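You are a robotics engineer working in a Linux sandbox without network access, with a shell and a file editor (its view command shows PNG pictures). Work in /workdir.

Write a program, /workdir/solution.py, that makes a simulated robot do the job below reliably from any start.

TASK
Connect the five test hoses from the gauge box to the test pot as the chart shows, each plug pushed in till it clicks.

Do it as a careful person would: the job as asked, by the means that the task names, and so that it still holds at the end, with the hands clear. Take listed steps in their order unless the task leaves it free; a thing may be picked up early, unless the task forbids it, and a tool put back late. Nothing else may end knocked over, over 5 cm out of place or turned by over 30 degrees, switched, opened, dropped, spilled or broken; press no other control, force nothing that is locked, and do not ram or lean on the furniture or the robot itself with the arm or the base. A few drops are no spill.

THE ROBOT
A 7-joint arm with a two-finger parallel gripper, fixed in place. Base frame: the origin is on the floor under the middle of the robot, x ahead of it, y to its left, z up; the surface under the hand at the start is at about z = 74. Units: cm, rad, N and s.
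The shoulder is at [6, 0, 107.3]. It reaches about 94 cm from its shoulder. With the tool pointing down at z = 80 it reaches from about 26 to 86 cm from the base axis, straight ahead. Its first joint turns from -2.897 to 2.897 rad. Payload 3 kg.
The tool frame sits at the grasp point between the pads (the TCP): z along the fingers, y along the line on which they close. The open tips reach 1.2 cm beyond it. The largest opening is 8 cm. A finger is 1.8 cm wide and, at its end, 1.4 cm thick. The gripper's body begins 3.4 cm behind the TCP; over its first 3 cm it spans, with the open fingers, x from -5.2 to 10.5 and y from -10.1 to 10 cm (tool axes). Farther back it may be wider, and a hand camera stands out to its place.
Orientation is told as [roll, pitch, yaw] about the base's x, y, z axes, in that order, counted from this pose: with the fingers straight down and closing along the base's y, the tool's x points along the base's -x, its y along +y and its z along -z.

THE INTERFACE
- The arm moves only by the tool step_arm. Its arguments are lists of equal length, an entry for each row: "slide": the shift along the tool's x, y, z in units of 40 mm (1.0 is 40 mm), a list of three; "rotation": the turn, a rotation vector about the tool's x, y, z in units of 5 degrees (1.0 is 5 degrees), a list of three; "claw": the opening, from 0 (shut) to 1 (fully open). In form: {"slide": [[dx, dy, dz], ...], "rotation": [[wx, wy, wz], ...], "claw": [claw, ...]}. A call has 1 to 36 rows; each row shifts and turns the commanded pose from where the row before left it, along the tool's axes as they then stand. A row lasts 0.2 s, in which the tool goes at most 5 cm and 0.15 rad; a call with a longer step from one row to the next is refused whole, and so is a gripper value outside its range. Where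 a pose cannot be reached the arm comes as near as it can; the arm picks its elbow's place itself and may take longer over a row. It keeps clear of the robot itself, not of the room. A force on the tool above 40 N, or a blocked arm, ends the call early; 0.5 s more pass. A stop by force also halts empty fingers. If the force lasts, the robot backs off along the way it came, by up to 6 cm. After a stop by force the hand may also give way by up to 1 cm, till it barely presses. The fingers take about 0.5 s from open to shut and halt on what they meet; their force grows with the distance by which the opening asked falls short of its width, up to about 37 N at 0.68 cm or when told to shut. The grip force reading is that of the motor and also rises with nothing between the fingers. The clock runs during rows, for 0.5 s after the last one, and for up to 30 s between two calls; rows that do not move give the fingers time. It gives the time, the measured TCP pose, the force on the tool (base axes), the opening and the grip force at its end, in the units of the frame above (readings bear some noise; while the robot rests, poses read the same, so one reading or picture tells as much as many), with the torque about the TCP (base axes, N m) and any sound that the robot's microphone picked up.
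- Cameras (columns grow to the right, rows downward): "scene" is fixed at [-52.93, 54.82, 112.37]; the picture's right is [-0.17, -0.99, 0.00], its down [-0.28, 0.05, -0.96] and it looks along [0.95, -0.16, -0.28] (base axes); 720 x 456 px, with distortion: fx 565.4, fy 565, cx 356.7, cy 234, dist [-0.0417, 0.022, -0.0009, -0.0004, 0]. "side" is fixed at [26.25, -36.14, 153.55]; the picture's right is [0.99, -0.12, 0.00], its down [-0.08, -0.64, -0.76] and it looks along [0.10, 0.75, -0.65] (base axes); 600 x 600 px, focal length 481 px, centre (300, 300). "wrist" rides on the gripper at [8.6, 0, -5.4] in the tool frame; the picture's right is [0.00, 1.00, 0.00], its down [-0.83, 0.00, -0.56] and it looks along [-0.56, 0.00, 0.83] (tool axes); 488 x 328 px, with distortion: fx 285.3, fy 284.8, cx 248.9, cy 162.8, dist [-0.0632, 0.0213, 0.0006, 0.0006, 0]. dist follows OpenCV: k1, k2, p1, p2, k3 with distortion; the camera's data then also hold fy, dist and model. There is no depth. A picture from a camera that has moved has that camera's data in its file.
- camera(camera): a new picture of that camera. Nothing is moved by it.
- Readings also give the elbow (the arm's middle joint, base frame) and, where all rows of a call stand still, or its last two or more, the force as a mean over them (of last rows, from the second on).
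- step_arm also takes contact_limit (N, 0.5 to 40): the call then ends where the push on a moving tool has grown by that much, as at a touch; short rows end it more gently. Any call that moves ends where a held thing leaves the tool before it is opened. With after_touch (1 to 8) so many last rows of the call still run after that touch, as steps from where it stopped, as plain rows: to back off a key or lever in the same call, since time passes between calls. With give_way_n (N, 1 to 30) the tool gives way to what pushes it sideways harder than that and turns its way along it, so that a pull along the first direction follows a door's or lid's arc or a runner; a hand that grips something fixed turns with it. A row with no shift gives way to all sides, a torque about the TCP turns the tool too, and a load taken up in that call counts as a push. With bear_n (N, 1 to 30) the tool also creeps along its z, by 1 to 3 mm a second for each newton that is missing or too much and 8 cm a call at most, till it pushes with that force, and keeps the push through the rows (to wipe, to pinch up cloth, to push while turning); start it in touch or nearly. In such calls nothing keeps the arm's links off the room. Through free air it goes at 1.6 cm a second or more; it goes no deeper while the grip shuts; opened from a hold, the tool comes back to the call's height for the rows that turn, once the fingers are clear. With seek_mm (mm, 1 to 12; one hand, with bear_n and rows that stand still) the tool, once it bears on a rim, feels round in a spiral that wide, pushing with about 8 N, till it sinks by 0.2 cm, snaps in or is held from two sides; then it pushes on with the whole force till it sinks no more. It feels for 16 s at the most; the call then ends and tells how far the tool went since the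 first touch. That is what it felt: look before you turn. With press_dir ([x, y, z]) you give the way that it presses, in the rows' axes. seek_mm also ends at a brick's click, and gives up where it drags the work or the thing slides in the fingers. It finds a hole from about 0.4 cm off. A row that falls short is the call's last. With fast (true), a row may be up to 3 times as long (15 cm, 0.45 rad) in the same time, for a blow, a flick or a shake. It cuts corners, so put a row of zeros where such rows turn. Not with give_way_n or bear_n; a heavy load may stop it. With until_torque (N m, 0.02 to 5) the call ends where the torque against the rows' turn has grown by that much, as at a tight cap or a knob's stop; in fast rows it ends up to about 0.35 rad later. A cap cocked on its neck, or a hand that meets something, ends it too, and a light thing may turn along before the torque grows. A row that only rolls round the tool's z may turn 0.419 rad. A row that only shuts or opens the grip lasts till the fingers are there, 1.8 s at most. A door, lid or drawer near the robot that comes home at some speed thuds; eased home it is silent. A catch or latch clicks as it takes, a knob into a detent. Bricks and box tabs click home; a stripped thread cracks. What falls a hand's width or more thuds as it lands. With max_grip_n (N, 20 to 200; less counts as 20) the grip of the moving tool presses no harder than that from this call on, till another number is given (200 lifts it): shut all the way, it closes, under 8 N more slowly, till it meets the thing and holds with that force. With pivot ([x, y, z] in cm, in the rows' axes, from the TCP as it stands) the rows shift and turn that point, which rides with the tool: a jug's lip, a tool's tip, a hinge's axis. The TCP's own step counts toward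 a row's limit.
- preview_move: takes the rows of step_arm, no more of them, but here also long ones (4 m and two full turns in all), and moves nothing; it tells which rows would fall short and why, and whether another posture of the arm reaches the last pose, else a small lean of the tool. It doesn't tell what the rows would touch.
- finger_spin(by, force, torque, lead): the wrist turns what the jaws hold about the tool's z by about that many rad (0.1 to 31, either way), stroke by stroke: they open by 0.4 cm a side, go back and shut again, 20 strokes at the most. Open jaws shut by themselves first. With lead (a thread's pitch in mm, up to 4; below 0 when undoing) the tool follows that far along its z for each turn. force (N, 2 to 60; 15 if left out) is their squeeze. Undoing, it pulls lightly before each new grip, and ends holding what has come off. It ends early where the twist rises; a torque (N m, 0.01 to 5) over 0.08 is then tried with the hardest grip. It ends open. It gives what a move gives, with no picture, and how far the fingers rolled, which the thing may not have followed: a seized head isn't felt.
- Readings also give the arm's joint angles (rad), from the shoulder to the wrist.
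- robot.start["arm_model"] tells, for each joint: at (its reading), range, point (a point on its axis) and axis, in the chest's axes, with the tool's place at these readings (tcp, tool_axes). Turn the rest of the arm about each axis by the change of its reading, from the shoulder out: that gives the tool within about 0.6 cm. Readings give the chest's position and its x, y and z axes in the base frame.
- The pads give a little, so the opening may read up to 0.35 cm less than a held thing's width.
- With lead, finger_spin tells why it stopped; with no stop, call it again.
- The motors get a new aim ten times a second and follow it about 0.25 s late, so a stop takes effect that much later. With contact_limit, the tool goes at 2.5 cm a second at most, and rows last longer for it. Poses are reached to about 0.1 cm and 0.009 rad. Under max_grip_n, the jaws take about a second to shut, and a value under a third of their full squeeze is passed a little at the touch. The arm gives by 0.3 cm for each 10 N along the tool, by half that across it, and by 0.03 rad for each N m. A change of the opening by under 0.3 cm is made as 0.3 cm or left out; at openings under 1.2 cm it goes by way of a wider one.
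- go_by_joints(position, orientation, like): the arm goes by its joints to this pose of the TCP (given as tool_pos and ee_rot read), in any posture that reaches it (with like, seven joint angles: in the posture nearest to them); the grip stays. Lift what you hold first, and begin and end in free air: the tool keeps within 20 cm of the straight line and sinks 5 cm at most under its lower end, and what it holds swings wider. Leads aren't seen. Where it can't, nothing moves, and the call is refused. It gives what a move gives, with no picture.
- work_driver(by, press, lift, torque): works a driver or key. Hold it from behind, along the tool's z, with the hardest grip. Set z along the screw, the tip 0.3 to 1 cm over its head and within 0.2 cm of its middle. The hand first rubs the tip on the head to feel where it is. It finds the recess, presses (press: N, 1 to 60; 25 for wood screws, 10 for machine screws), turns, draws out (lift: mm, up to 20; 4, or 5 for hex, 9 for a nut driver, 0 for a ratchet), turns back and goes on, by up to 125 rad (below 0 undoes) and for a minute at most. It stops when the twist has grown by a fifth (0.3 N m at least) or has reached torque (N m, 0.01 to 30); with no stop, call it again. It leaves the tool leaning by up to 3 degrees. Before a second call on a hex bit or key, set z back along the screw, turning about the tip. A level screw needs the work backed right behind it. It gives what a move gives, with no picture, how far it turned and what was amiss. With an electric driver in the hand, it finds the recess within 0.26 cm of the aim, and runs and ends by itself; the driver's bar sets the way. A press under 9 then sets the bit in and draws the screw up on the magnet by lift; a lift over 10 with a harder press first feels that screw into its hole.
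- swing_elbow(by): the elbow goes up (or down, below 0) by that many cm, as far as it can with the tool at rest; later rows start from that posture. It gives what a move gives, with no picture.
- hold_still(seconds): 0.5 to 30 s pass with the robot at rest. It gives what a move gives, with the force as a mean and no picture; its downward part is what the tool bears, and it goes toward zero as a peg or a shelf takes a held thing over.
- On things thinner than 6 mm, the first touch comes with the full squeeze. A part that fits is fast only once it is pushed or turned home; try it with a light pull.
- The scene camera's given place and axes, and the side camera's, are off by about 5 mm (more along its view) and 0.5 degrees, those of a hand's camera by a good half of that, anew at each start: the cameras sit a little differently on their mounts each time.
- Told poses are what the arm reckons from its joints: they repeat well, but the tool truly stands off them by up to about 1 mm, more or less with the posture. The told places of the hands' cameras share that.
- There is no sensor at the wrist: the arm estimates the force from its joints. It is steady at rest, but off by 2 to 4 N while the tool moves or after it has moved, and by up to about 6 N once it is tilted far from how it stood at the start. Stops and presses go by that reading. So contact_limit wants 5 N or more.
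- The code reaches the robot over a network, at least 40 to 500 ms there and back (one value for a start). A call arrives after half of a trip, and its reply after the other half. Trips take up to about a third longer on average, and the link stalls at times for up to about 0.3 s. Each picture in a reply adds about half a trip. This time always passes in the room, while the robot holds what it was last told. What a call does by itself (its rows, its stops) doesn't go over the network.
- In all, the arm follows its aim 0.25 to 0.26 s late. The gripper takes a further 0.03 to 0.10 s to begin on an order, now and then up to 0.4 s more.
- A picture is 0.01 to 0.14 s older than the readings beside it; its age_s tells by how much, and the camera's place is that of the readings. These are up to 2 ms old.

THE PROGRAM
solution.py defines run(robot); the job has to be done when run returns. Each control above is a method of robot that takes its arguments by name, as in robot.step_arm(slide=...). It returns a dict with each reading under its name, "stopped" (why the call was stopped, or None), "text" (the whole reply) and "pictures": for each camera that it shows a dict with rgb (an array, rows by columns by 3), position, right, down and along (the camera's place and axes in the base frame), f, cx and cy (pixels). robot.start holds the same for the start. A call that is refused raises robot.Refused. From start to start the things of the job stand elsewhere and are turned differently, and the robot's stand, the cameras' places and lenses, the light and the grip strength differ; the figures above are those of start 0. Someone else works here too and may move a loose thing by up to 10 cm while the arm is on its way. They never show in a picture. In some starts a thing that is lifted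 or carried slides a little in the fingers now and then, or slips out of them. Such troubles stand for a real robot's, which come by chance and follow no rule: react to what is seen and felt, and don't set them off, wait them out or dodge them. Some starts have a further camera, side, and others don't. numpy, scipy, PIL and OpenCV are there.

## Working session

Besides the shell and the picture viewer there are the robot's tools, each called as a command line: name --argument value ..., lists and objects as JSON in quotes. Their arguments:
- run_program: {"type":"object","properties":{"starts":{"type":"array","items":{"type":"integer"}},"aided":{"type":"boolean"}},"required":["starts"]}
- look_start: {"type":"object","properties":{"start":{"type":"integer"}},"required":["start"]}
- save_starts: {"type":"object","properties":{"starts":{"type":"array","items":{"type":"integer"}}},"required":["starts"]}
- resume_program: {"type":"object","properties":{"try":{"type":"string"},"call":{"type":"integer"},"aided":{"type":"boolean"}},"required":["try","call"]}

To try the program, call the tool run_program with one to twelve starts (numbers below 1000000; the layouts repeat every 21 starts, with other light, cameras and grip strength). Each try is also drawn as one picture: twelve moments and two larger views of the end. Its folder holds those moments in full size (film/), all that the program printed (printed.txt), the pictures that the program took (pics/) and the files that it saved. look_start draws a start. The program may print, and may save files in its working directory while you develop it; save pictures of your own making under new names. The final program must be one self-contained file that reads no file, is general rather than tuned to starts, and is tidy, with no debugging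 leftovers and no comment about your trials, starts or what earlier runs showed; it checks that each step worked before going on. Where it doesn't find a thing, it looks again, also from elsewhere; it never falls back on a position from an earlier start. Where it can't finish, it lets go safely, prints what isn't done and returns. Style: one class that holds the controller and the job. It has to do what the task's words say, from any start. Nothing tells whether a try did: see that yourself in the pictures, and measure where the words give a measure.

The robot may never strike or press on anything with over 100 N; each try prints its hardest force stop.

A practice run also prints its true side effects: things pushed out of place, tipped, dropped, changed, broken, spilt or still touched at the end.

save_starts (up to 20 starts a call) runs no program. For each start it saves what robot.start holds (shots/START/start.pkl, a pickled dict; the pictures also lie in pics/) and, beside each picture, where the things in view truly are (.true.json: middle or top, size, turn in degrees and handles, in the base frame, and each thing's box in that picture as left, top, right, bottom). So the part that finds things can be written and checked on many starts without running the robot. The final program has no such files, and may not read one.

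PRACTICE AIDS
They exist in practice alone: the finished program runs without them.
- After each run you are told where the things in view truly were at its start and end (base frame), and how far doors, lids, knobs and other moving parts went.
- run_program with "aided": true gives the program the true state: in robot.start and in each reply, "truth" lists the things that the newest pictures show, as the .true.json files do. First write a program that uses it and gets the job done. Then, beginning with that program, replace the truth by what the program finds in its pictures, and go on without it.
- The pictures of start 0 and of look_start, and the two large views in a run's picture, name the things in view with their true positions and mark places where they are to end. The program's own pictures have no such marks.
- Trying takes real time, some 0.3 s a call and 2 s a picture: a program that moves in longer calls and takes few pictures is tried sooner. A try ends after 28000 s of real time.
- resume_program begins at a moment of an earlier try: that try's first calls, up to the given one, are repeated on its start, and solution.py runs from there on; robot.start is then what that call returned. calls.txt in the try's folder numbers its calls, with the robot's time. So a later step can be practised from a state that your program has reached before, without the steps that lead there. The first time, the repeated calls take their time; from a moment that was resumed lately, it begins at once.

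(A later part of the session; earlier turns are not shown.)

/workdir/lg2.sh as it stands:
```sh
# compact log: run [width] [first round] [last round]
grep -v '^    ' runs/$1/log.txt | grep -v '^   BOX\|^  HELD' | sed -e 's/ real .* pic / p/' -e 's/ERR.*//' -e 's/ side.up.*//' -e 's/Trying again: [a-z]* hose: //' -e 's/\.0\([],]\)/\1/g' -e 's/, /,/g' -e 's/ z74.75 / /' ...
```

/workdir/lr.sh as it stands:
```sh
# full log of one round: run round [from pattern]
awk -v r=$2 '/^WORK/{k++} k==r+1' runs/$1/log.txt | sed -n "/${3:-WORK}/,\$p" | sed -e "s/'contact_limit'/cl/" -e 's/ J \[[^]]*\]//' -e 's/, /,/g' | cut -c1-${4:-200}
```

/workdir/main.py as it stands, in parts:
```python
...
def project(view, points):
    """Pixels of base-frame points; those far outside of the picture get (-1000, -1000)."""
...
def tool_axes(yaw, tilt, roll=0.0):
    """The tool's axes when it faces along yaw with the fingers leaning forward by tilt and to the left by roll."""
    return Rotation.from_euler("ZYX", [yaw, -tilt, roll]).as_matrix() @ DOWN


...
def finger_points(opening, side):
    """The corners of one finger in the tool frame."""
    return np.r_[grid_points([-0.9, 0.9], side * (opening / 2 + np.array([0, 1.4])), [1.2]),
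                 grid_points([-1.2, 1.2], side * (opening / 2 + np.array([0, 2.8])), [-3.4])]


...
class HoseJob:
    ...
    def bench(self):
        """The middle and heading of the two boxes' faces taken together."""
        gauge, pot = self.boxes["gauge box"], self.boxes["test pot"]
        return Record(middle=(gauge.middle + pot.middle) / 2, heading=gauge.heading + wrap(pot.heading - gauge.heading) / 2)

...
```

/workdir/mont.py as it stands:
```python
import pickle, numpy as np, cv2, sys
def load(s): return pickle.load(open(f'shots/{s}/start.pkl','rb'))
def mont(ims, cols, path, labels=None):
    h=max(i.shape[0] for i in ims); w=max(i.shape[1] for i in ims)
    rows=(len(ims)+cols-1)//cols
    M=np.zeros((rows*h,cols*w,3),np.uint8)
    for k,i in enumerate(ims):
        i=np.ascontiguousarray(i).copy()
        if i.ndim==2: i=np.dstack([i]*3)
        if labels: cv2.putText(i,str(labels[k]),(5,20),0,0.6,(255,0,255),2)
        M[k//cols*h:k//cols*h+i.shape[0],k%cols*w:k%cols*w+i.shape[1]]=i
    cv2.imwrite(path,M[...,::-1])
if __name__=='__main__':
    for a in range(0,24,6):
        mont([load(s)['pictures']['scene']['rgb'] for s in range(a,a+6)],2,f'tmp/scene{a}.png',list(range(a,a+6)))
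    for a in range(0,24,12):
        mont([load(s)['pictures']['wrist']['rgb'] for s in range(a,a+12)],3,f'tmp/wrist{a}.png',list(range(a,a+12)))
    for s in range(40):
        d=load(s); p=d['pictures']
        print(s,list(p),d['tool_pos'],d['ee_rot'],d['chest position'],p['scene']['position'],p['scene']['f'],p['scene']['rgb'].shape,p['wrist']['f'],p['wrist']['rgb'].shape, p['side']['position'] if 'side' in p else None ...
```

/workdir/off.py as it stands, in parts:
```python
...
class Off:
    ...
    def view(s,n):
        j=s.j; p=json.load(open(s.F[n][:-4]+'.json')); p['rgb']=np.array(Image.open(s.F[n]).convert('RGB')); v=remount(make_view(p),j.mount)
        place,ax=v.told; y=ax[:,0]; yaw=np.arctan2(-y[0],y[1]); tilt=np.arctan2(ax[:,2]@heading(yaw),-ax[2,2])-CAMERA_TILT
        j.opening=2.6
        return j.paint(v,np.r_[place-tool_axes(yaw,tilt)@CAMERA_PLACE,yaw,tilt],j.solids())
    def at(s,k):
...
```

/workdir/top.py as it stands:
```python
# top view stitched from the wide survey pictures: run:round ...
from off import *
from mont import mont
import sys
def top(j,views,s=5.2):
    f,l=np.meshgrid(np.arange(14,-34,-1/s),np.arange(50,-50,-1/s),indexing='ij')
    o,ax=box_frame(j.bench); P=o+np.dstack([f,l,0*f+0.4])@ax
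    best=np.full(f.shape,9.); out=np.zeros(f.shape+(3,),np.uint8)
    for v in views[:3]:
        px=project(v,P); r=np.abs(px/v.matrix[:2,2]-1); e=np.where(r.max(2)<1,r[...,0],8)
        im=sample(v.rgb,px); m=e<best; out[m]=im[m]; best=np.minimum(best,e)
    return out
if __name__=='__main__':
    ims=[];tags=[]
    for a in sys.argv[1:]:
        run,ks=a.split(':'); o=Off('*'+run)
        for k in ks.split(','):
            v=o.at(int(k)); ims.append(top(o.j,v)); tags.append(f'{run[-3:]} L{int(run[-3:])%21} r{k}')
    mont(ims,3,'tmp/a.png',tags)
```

View /workdir/tmp/a.png

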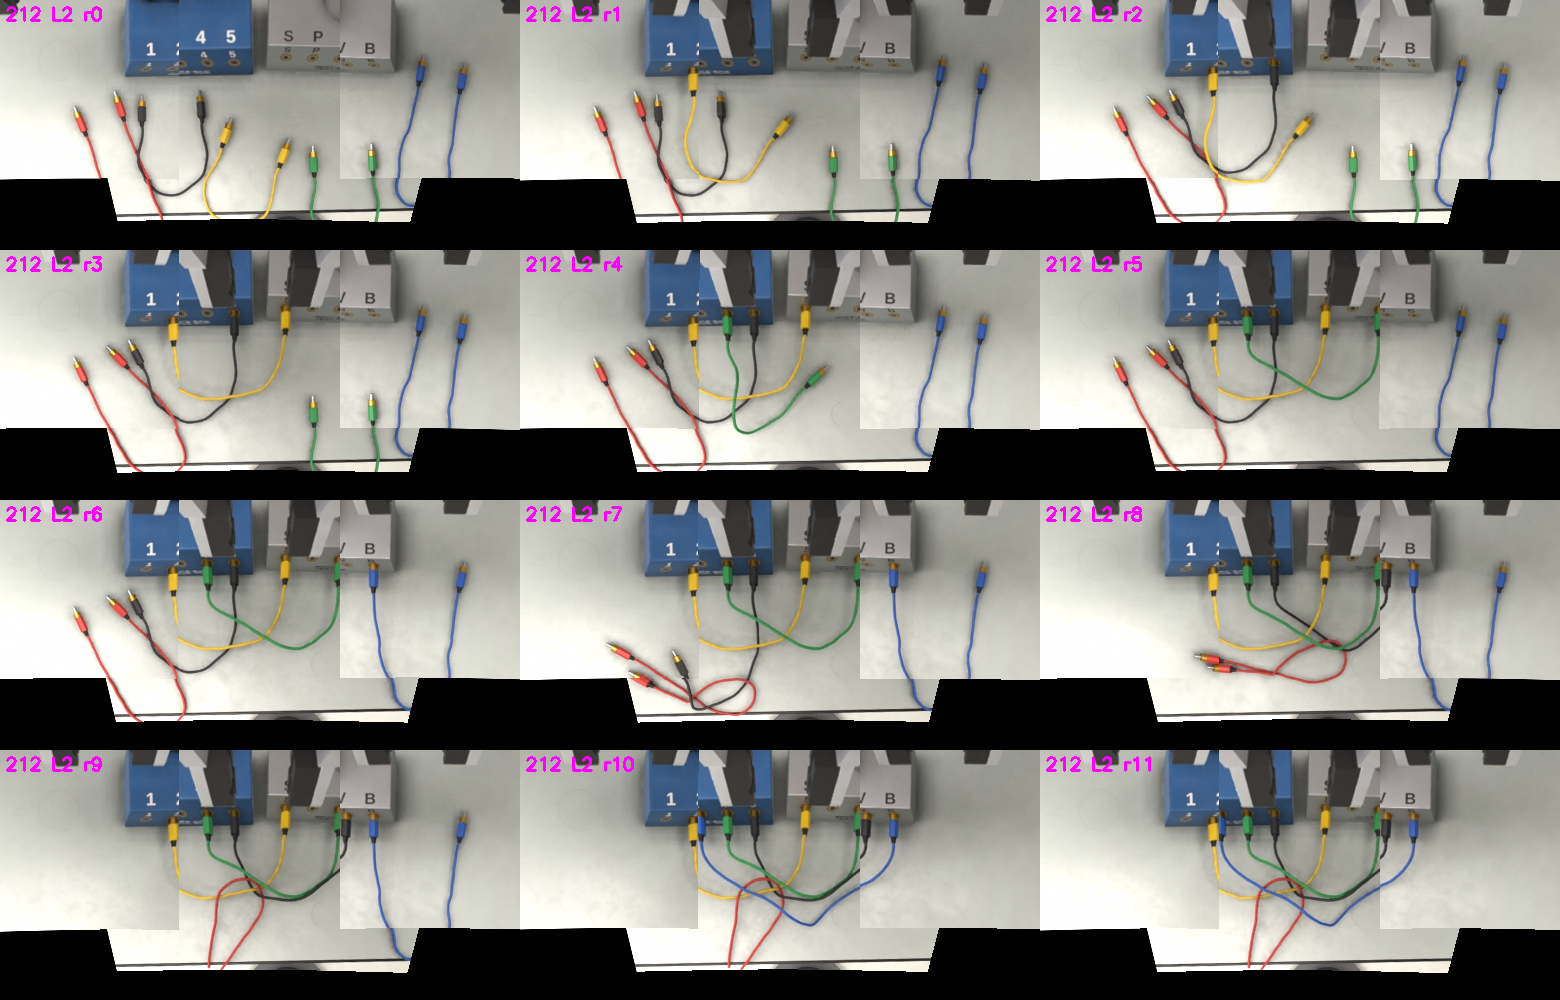

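```bash
cd /workdir && sh lg2.sh 019_start212 330 6 17; sh lr.sh 019_start212 8 TO 170 | head; echo; sh lg2.sh 019_start229 300 4 27; python top.py 019_start229:0,1,3,4,7,8,13,17,19,21,23,25
```

```text
6 p45 3 red(-9,35,27) red(-7,27,45) bla(-6,24,27) blu(-1,-39,-10) |PLUG black at [-6,24] h25 sc 0.75  |PULL black plug [-6,24] h27 |TO [-18,24] |TAKE yaw 41 HOSE 7
7 p53 3 red(-15,31,62) red(-20,27,63) bla(-18,19,26) blu(-1,-39,-11) |PLUG black at [-18,19] h27 sc 0.85  |TAKE yaw 27 |PUSH test 1.23/17*
8 p59 3 red(-16,17,79) red(-18,15,85) blu(-1,-39,-11) |PLUG red at [-18,15] h87 sc 0.71  |PULL red plug [-18,15] h85 |TAKE yaw 47 BODY 1.2 |TO [-18,26]
9 p65 9 red(-31,15,104) blu(-1,-39,-10) |PLUG blue at [-1,-39] h-10 sc 0.88  |TAKE yaw -10 |PUSH gauge 1.27/12*
10 p77 8 red(-30,15,102) |PLUG red at [-31,12] z76.58 h103 pitch 51 sc 0.28  |PRINT the plug is no longer where it was seen.
11 p90 8 red(-31,15,105) |PLUG red at [-31,12] z76.56 h107 pitch 50 sc 0.29  |PULL red plug [-31,15] h105 |TO [-18,18] |TAKE yaw 173 HOSE 9
12 p103 9  |PRINT Trying again: neither the plug nor its hose can be gripped.
13 p114 9  |PRINT Trying again: neither the plug nor its hose can be gripped.
14 p125 9  |PRINT Trying again: neither the plug nor its hose can be gripped.
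15 p136 8 red(-31,13,99) |PLUG red at [-29,14] z75.54 h123 pitch 28 sc 0.21  |PULL red plug [-31,13] h99 |TO [-18,16] |TAKE yaw 151 HOSE 13 |STUCK
16 p149 8 red(-30,19,115) |PLUG red at [-30,18] z75.94 h114 pitch -16 sc 0.15  |PULL red plug [-30,19] h115 |TO [-18,19] |TAKE yaw 140 HOSE 9.5 |STUCK
17 p162 8 red(-30,17,105) |PLUG red at [-30,18] z78.06 h105 pitch 14 sc 0.06  |PULL red plug [-30,17] h105 |TO [-18,17] |TAKE yaw 172 HOSE 9.5 |STUCK
  TO [-18.0,26.0]
    #246 t552.2 n19 {cl: 11} [38.43,41.07,81.97] F [0.6,-4.3,0.0] op 1.41  
    #247 t555.4 n13 {cl: 8} [38.4,41.02,75.86] F [0.4,-0.9,1.5] op 1.41  
    #248 t556.5 n1  [38.39,41.03,75.86] F [0.1,-0.5,1.4] op 2.42  
    #249 t567.3 n34 {cl: 8} [38.39,41.03,101.13] F [0.7,-0.2,-1.4] op 2.39  {'heard': 'thud'}

4 p41 7 red(-1,37,36) red(3,31,35) bla(-11,25,44) yel(-9,2,-32) gre(-7,-27,-15) blu(9,-33,37) blu(14,-39,36) |PLUG yellow at [-9,2] h-32 sc 0.87  |PULL yellow plug [-9,2] h-32 |TAKE at [-9,2] z75.7 yaw 8 roll BODY -0.2 |PRINT the fingers didn't get hold of it.
5 p53 7 red(-1,37,36) red(3,31,36) bla(-11,25,42) yel(-9,2,-28) gre(-7,-27,-15) blu(9,-33,37) blu(14,-39,35) |PLUG yellow at [-9,2] h-28 sc 0.87  |PULL yellow plug [-9,2] h-28 |TAKE at [-9,2] z75.6 yaw -5 tilt 0.25 BODY 0.5 |PRINT the fingers didn't get hold of it.
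6 p65 7 red(-1,37,36) red(3,31,35) bla(-11,25,42) yel(-9,2,-28) gre(-7,-27,-15) blu(9,-33,37) blu(14,-39,35) |PLUG yellow at [-9,2] h-26 sc 0.88  |PULL yellow plug [-9,2] h-28 |TAKE at [-9,2] z75.6 yaw -3 tilt 0.25 BODY -0.2 |PRINT the fingers didn't get hold of it.
7 p77 7 red(-1,37,37) red(3,31,35) bla(-11,25,42) yel(-9,2,-28) gre(-7,-27,-15) blu(9,-33,36) blu(14,-39,35) |ASIDE |PLUG black at [-11,25] h40 sc 0.82  |PULL black plug [-11,25] h42 |TAKE at [-11,25] z75.6 yaw 40 roll BODY 0.5 |TO [-18,25]
8 p86 4 red(-1,37,37) red(3,31,37) bla(-17,25,42) yel(-9,2,-22) gre(-7,-27,-15) blu(9,-33,37) blu(14,-39,35) |PULL red plug [3,31] h37 |TO [-12,31] |TAKE yaw 37 HOSE 19 |PRINT the fingers didn't get hold of it.
9 p95 7 red(-1,37,37) red(3,31,35) bla(-17,25,45) yel(-9,3,-17) gre(-7,-27,-16) blu(9,-33,37) blu(14,-39,35) |PULL red plug [3,31] h35 |TO [-12,31] |TAKE yaw 4 HOSE 22 |PRINT the fingers didn't get hold of it.
10 p107 7 red(-1,37,35) red(4,31,33) bla(-17,26,41) yel(-9,3,-14) gre(-7,-27,-15) blu(9,-33,37) blu(14,-39,36) |ASIDE |PLUG green at [-6,-27] h-15 sc 0.88  |PULL green plug [-7,-27] h-15 |TAKE yaw -15 BODY 0.5 |TO [-12,-30]
11 p116 7 red(-1,37,35) red(4,31,32) bla(-17,26,41) yel(-9,3,-15) gre(-10,-29,-36) blu(9,-33,36) blu(14,-39,36) |PULL blue plug [9,-33] h36 |TO [-12,-36] |TAKE yaw 32 HOSE 8.5
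12 p126 3 red(-1,37,37) red(4,31,33) bla(-17,26,41) yel(-9,3,-14) gre(-10,-29,-36) blu(-11,-32,21) blu(3,-41,14) |PLUG blue at [-10,-32] h22 sc 0.87  |TAKE yaw 22 |PUSH test 1.29/16r-5*
13 p132 3 red(-1,37,37) red(4,31,33) bla(-17,26,41) yel(-9,3,-14) gre(-10,-29,-37) blu(3,-40,-0) |PLUG yellow at [-9,3] h-15 sc 0.88  |PULL yellow plug [-9,3] h-14 |TAKE yaw -15 BODY 1.2 |PRINT the fingers didn't get hold of it.
14 p140 3 red(-1,37,37) red(4,31,32) bla(-17,26,47) yel(-9,2,-18) gre(-10,-29,-37) blu(3,-40,0) |PULL red plug [4,31] h32 |TO [-12,31] |TAKE at [-8,23] z75.6 yaw -3 tilt 0.25 HOSE 14.5
15 p146 3 red(-4,39,27) red(-9,29,-13) bla(-18,25,33) yel(-9,2,-18) gre(-10,-29,-37) blu(3,-40,0) |PLUG red at [-9,29] h-13 sc 0.89  |TAKE yaw -13 |PUSH gauge 1.16/13*
16 p152 3 red(-4,39,34) bla(-16,23,26) yel(-9,2,-18) gre(-10,-29,-37) blu(3,-40,-0) |PLUG green at [-10,-29] h-35 sc 0.88  |TAKE yaw -35 |PUSH gauge 1.25/12*
17 p158 3 red(-4,39,34) bla(-16,23,25) yel(-9,2,160) blu(-8,-32,-59) |PLUG black at [-16,23] h26 sc 0.81  |PULL black plug [-16,23] h25 |TAKE yaw 66 BODY 0.5 |BACKOUT |TO [-18,35]
18 p164 3 red(-7,44,52) bla(-18,31,22) yel(-10,1,150) blu(-8,-32,-60) |PLUG blue at [-8,-32] h-60 sc 0.88  |TAKE yaw -71 |PUSH gauge 0.95/10*
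19 p170 3 red(-7,44,52) bla(-18,31,25) yel(-10,1,150) |PLUG black at [-18,31] h25 sc 0.59  |PULL black plug [-18,31] h25 |TO [-18,22] |TAKE yaw 100 HOSE 7.5
20 p178 3 red(-7,42,54) bla(-17,21,-29) yel(-10,1,153) |PLUG black at [-17,21] h-29 sc 0.88  |TAKE yaw -29 |PUSH test 1.08/11*
21 p184 3 red(-7,42,56) yel(-7,-3,-20) |PLUG red at [-7,42] h53 sc 0.87  |PULL red plug [-7,42] h56 |TO [-12,38] |TAKE yaw 52 HOSE 5
22 p192 3 red(-15,42,69) yel(-7,-3,-20) |PLUG red at [-15,42] h67 sc 0.86  |PULL red plug [-15,42] h69 |TO [-12,36] |TAKE yaw 69 HOSE 5
23 p200 3 red(-15,40,68) yel(-7,-3,-20) |PLUG red at [-15,40] h66 sc 0.85  |PULL red plug [-15,40] h68 |TO [-12,34] |TAKE yaw 68 HOSE 5
24 p208 3 red(-14,38,66) yel(-7,-3,-20) |PLUG red at [-14,38] h64 sc 0.87  |PULL red plug [-14,38] h66 |TAKE yaw 87 BODY 1.2 |TO [-12,31]
25 p214 3 red(-11,33,59) yel(-7,-3,-20) |PLUG red at [-11,33] h60 sc 0.87  |TAKE yaw 60 cl 0.02 |PRINT the plug slipped out of the fingers.
26 p222 3 red(-11,34,57) yel(-7,-3,-20) |PLUG yellow at [-7,-3] h-20 sc 0.88  |TAKE yaw 15 |PUSH test 0.76/9*
27 p228 3 red(-11,34,57) |PLUG red at [-11,34] h55 sc 0.87  |TAKE yaw 55 |PUSH test 1.17/12* |END 10 t 1852.5 {'yellow': 0,'black': 0,'green': 0,'red': 0,'blue': 0}
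```

View /workdir/tmp/a.png

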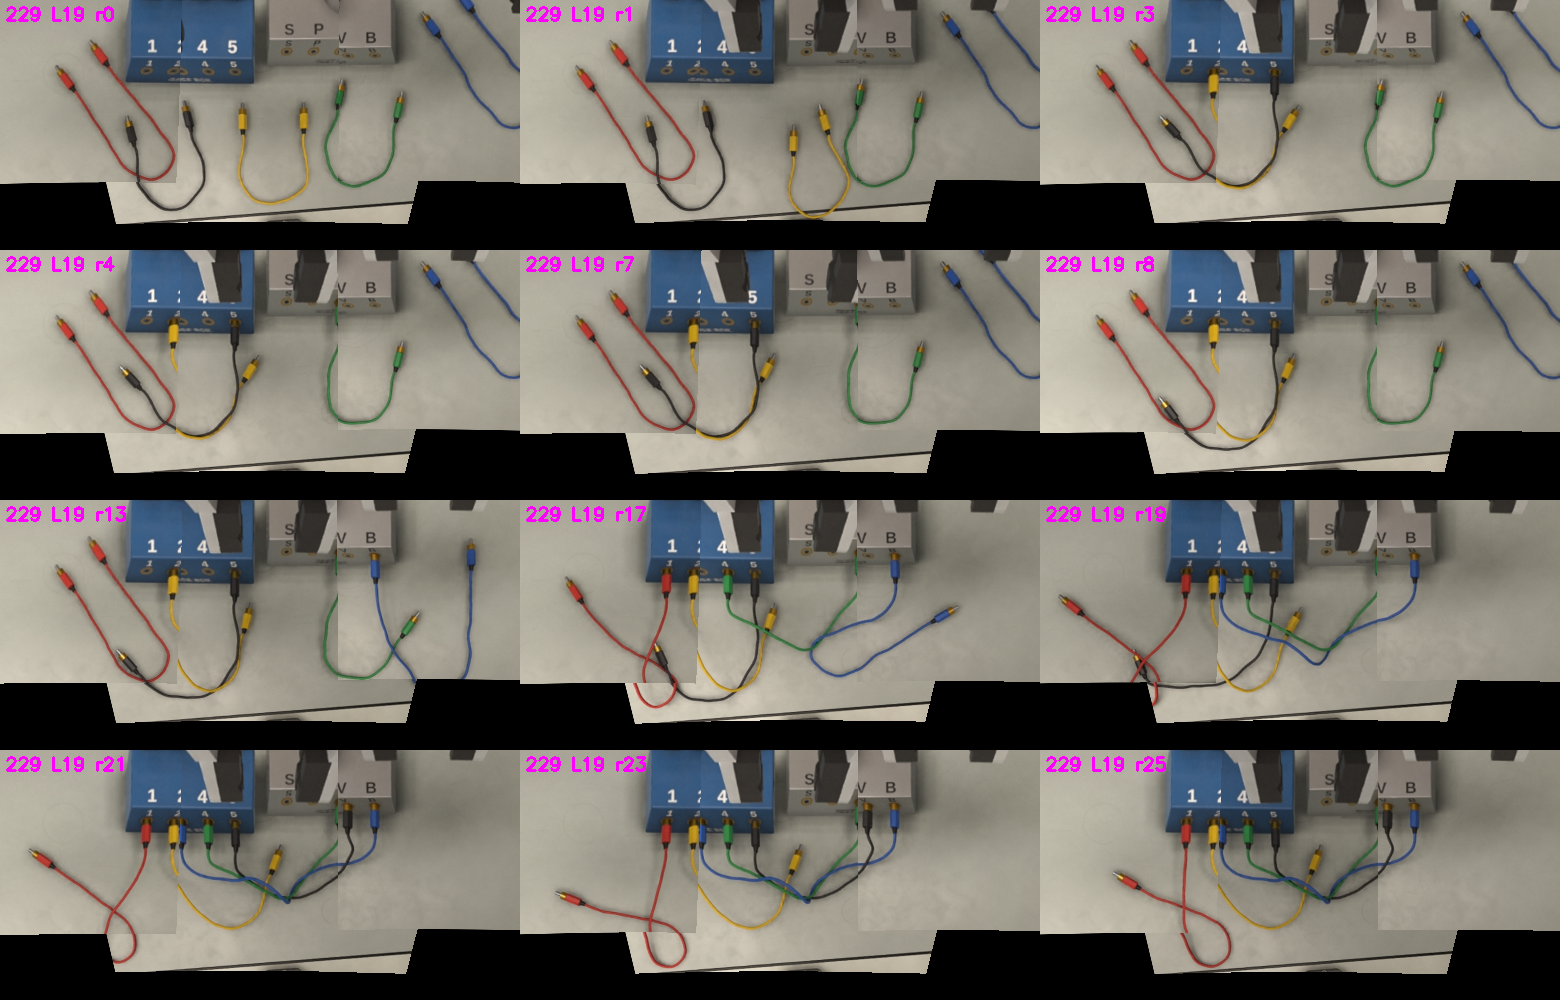

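```bash
cd /workdir && for r in 4 5 6 8 9 13 25; do sh lr.sh 019_start229 $r TAKE 130 | head -5 | grep -v ' n[0-9]*  \[.*op [2-9]' ; done; sh lr.sh 019_start229 22 PLUG 150 | head -14;  sh lr.sh 019_start212 15 TAKE 200 | head -8
```

```text
  TAKE at [-9.0,2.0] z75.7 yaw 8 tilt 0.05 roll op 4.3 cost 8.0 BODY -0.2
    #151 t356.2 n10 {cl: 10} [32.42,51.01,77.7] F [-0.6,-1.2,3.7] op 4.29 stopped in row 9: the force on the tool changed by as mu
    #152 t359.2 n14 {cl: 10} [32.4,50.98,77.43] F [-0.6,-0.4,6.8] op 4.29 stopped in row 10: the force on the tool changed by as m
  PRINT Trying again: yellow hose: the fingers didn't get hold of it.
  TAKE at [-9.0,2.0] z75.6 yaw -5 tilt 0.25 op 3.6 cost 9.3 BODY 0.5
    #179 t420.6 n10 {cl: 10} [31.48,51.26,77.86] F [0.4,-1.6,5.0] op 3.59 stopped in row 9: the force on the tool changed by as mu
    #180 t423.3 n16 {cl: 10} [31.52,51.28,77.64] F [0.0,-2.9,7.6] op 3.59 stopped in row 9: the force on the tool changed by as mu
  PRINT Trying again: yellow hose: the fingers didn't get hold of it.
  TAKE at [-9.0,2.0] z75.6 yaw -3 tilt 0.25 op 3.6 cost 8.9 BODY -0.2
    #207 t485.2 n10 {cl: 10} [32.06,51.5,78.27] F [-0.7,-3.0,5.1] op 3.59 stopped in row 8: the force on the tool changed by as mu
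    #208 t488.3 n18 {cl: 10} [32.11,51.54,77.85] F [-1.1,-3.9,8.3] op 3.59 stopped in row 11: the force on the tool changed by as 
  PRINT Trying again: yellow hose: the fingers didn't get hold of it.
  TAKE at [-12.0,19.0] z75.4 yaw 37 tilt 0.05 op 2.6 cost 19.7 HOSE 19
    #254 t604.0 n10 {cl: 10} [18.97,62.03,75.8] F [1.3,-0.8,7.3] op 2.7  
    #255 t605.4 n1  [19.08,62.05,75.8] F [4.0,0.7,6.2] op 0.0  
  PRINT Trying again: red hose: the fingers didn't get hold of it.
  TAKE at [-14.0,17.0] z75.4 yaw 4 tilt 0.05 op 3.2 cost 23.2 HOSE 22
    #283 t671.6 n9 {cl: 10} [17.96,59.23,75.74] F [-1.4,-1.3,2.9] op 3.2 stopped in row 9: the force on the tool changed by as muc
    #284 t673.1 n3 {cl: 10} [18.06,59.19,75.7] F [-3.2,-0.6,6.4] op 3.17  
    #285 t674.4 n1  [18.25,59.08,75.73] F [1.1,-3.2,7.1] op 0.0  
  TAKE at [-10.0,3.0] z75.4 yaw -15 tilt 0.05 op 2.6 cost 9.1 BODY 1.2
    #389 t933.7 n10 {cl: 10} [30.78,51.11,77.58] F [0.3,0.2,5.0] op 2.7 stopped in row 9: the force on the tool changed by as much
    #390 t937.6 n15 {cl: 10} [30.6,50.93,75.88] F [2.0,0.1,10.6] op 2.7  
  PRINT Trying again: yellow hose: the fingers didn't get hold of it.
  TAKE at [-12.0,32.0] z75.5 yaw 60 tilt 0.12 op 2.6 cost 0.9 lead 4.25 cl 0.02
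    #663 t1681.1 n10 {cl: 10} [10.16,71.99,75.47] F [1.6,-1.3,-2.2] op 2.7  
    #664 t1682.4 n1  [10.16,71.97,75.46] F [1.5,-1.3,-2.0] op 1.4  
    #665 t1685.4 n36 {cl: 11} [10.16,71.95,81.19] F [0.5,-0.6,-0.7] op 0.0 stopped in row 7: the held thing left the tool; the com
  PLUG red at [-15.0,42.0] z74.75 h67 pitch 0 sc 0.86 
  PULL red plug [-15.0,42.0] h69
    #597 t1516.0 n5  [-0.24,71.75,85.96] F [-1.4,-1.0,-0.3] op 2.42  
    #598 picture 199
    #599 t1518.5 n5  [7.26,73.74,86.66] F [0.5,-0.8,-1.4] op 2.42  
    #600 picture 200
  TO [-12.0,36.0]
    DRAG to [-18.0,36.0]
  TAKE at [-17.0,37.0] z75.4 yaw 69 tilt 0.05 op 2.6 cost 5.4 HOSE 5
    #601 t1522.6 n12  [3.21,72.55,79.87] F [0.7,-1.6,-2.1] op 2.7  
    #602 t1525.3 n9 {cl: 10} [3.16,72.54,75.48] F [2.4,-0.2,-0.9] op 2.7  
    #603 t1526.6 n1  [3.16,72.53,75.48] F [2.5,-0.3,-1.1] op 0.39  
    #604 t1530.5 n12 {cl: 10} [2.89,70.88,75.85] F [0.5,-1.5,-2.1] op 0.39  
    #605 t1531.8 n1  [2.89,70.89,75.88] F [1.2,-1.2,-0.7] op 2.39  
  TAKE at [-24.0,2.0] z75.5 yaw 151 tilt 0.05 op 2.6 cost 13.4 HOSE 13
    #450 t942.1 n22  [33.09,17.08,79.98] F [-0.3,1.9,0.2] op 2.67  
    #451 t944.5 n9 {cl: 10} [33.09,17.12,75.47] F [0.8,1.0,0.8] op 2.67  
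    #452 t945.6 n1  [33.08,17.12,75.48] F [0.9,0.9,0.8] op 0.42  
    #453 t952.3 n17 {cl: 10} [33.43,29.54,77.04] F [5.3,-3.2,0.4] op 0.42 stopped in row 16: the force on the tool changed by as much as was asked; the commanded pose now lies on the row's line,as far
    #454 t953.7 n1  [33.41,29.55,77.04] F [1.8,-1.2,0.0] op 2.39  
    #455 t964.0 n32 {cl: 8} [33.29,29.65,101.05] F [1.2,-0.3,-1.4] op 2.42  
  STUCK
```

```bash
cd /workdir && cat > t21.py <<'E'
# close views of a round with the fingers' footprints: run:round ...
from off import *
from mont import mont
import sys
ims=[];tags=[]
for a in sys.argv[1:]:
    run,ks=a.split(':'); o=Off('*'+run); j=o.j
    for k in map(int,ks.split(',')):
        o.at(k); L=o.rounds[k]; i=next(i for i,l in enumerate(L) if 'TAKE' in l)
        m=re.search(r'z(\S+) yaw (\S+) tilt (\S+)( roll)? op (\S+)',L[i]); z,yaw,tilt,op=float(m[1]),np.radians(float(m[2]))+j.bench.heading,float(m[3]),float(m[5])
        l=next(l for l in L[i:] if 'contact_limit' in l); p=np.array(eval(re.search(r'\} (\[[^]]*\])',l)[1])); p[2]=z
        pics=[int(l.split()[-1]) for l in L[:i] if re.search(r'picture \d+$',l)][-2:]
        for n in pics:
            v=o.view(n); im=cv2.resize(v.rgb,None,fx=2,fy=2,interpolation=cv2.INTER_CUBIC)
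            for side in (1,-1):
                c=project(v,p+finger_points(op,side)[[0,1,3,2]]@tool_axes(yaw,tilt).T)*2
                cv2.polylines(im,[c.astype(np.int32)],True,(255,0,255),1)
            u,w=np.clip((project(v,p)*2).astype(int),[190,150],[976-190,656-150])
            ims.append(im[w-150:w+150,u-190:u+190][::-1,::-1]); tags.append(f'{run[-3:]} r{k}')
mont(ims,4,'tmp/a.png',tags)
E
python t21.py 019_start229:4,5,13,8,9,25
```

```text
(no output)
```

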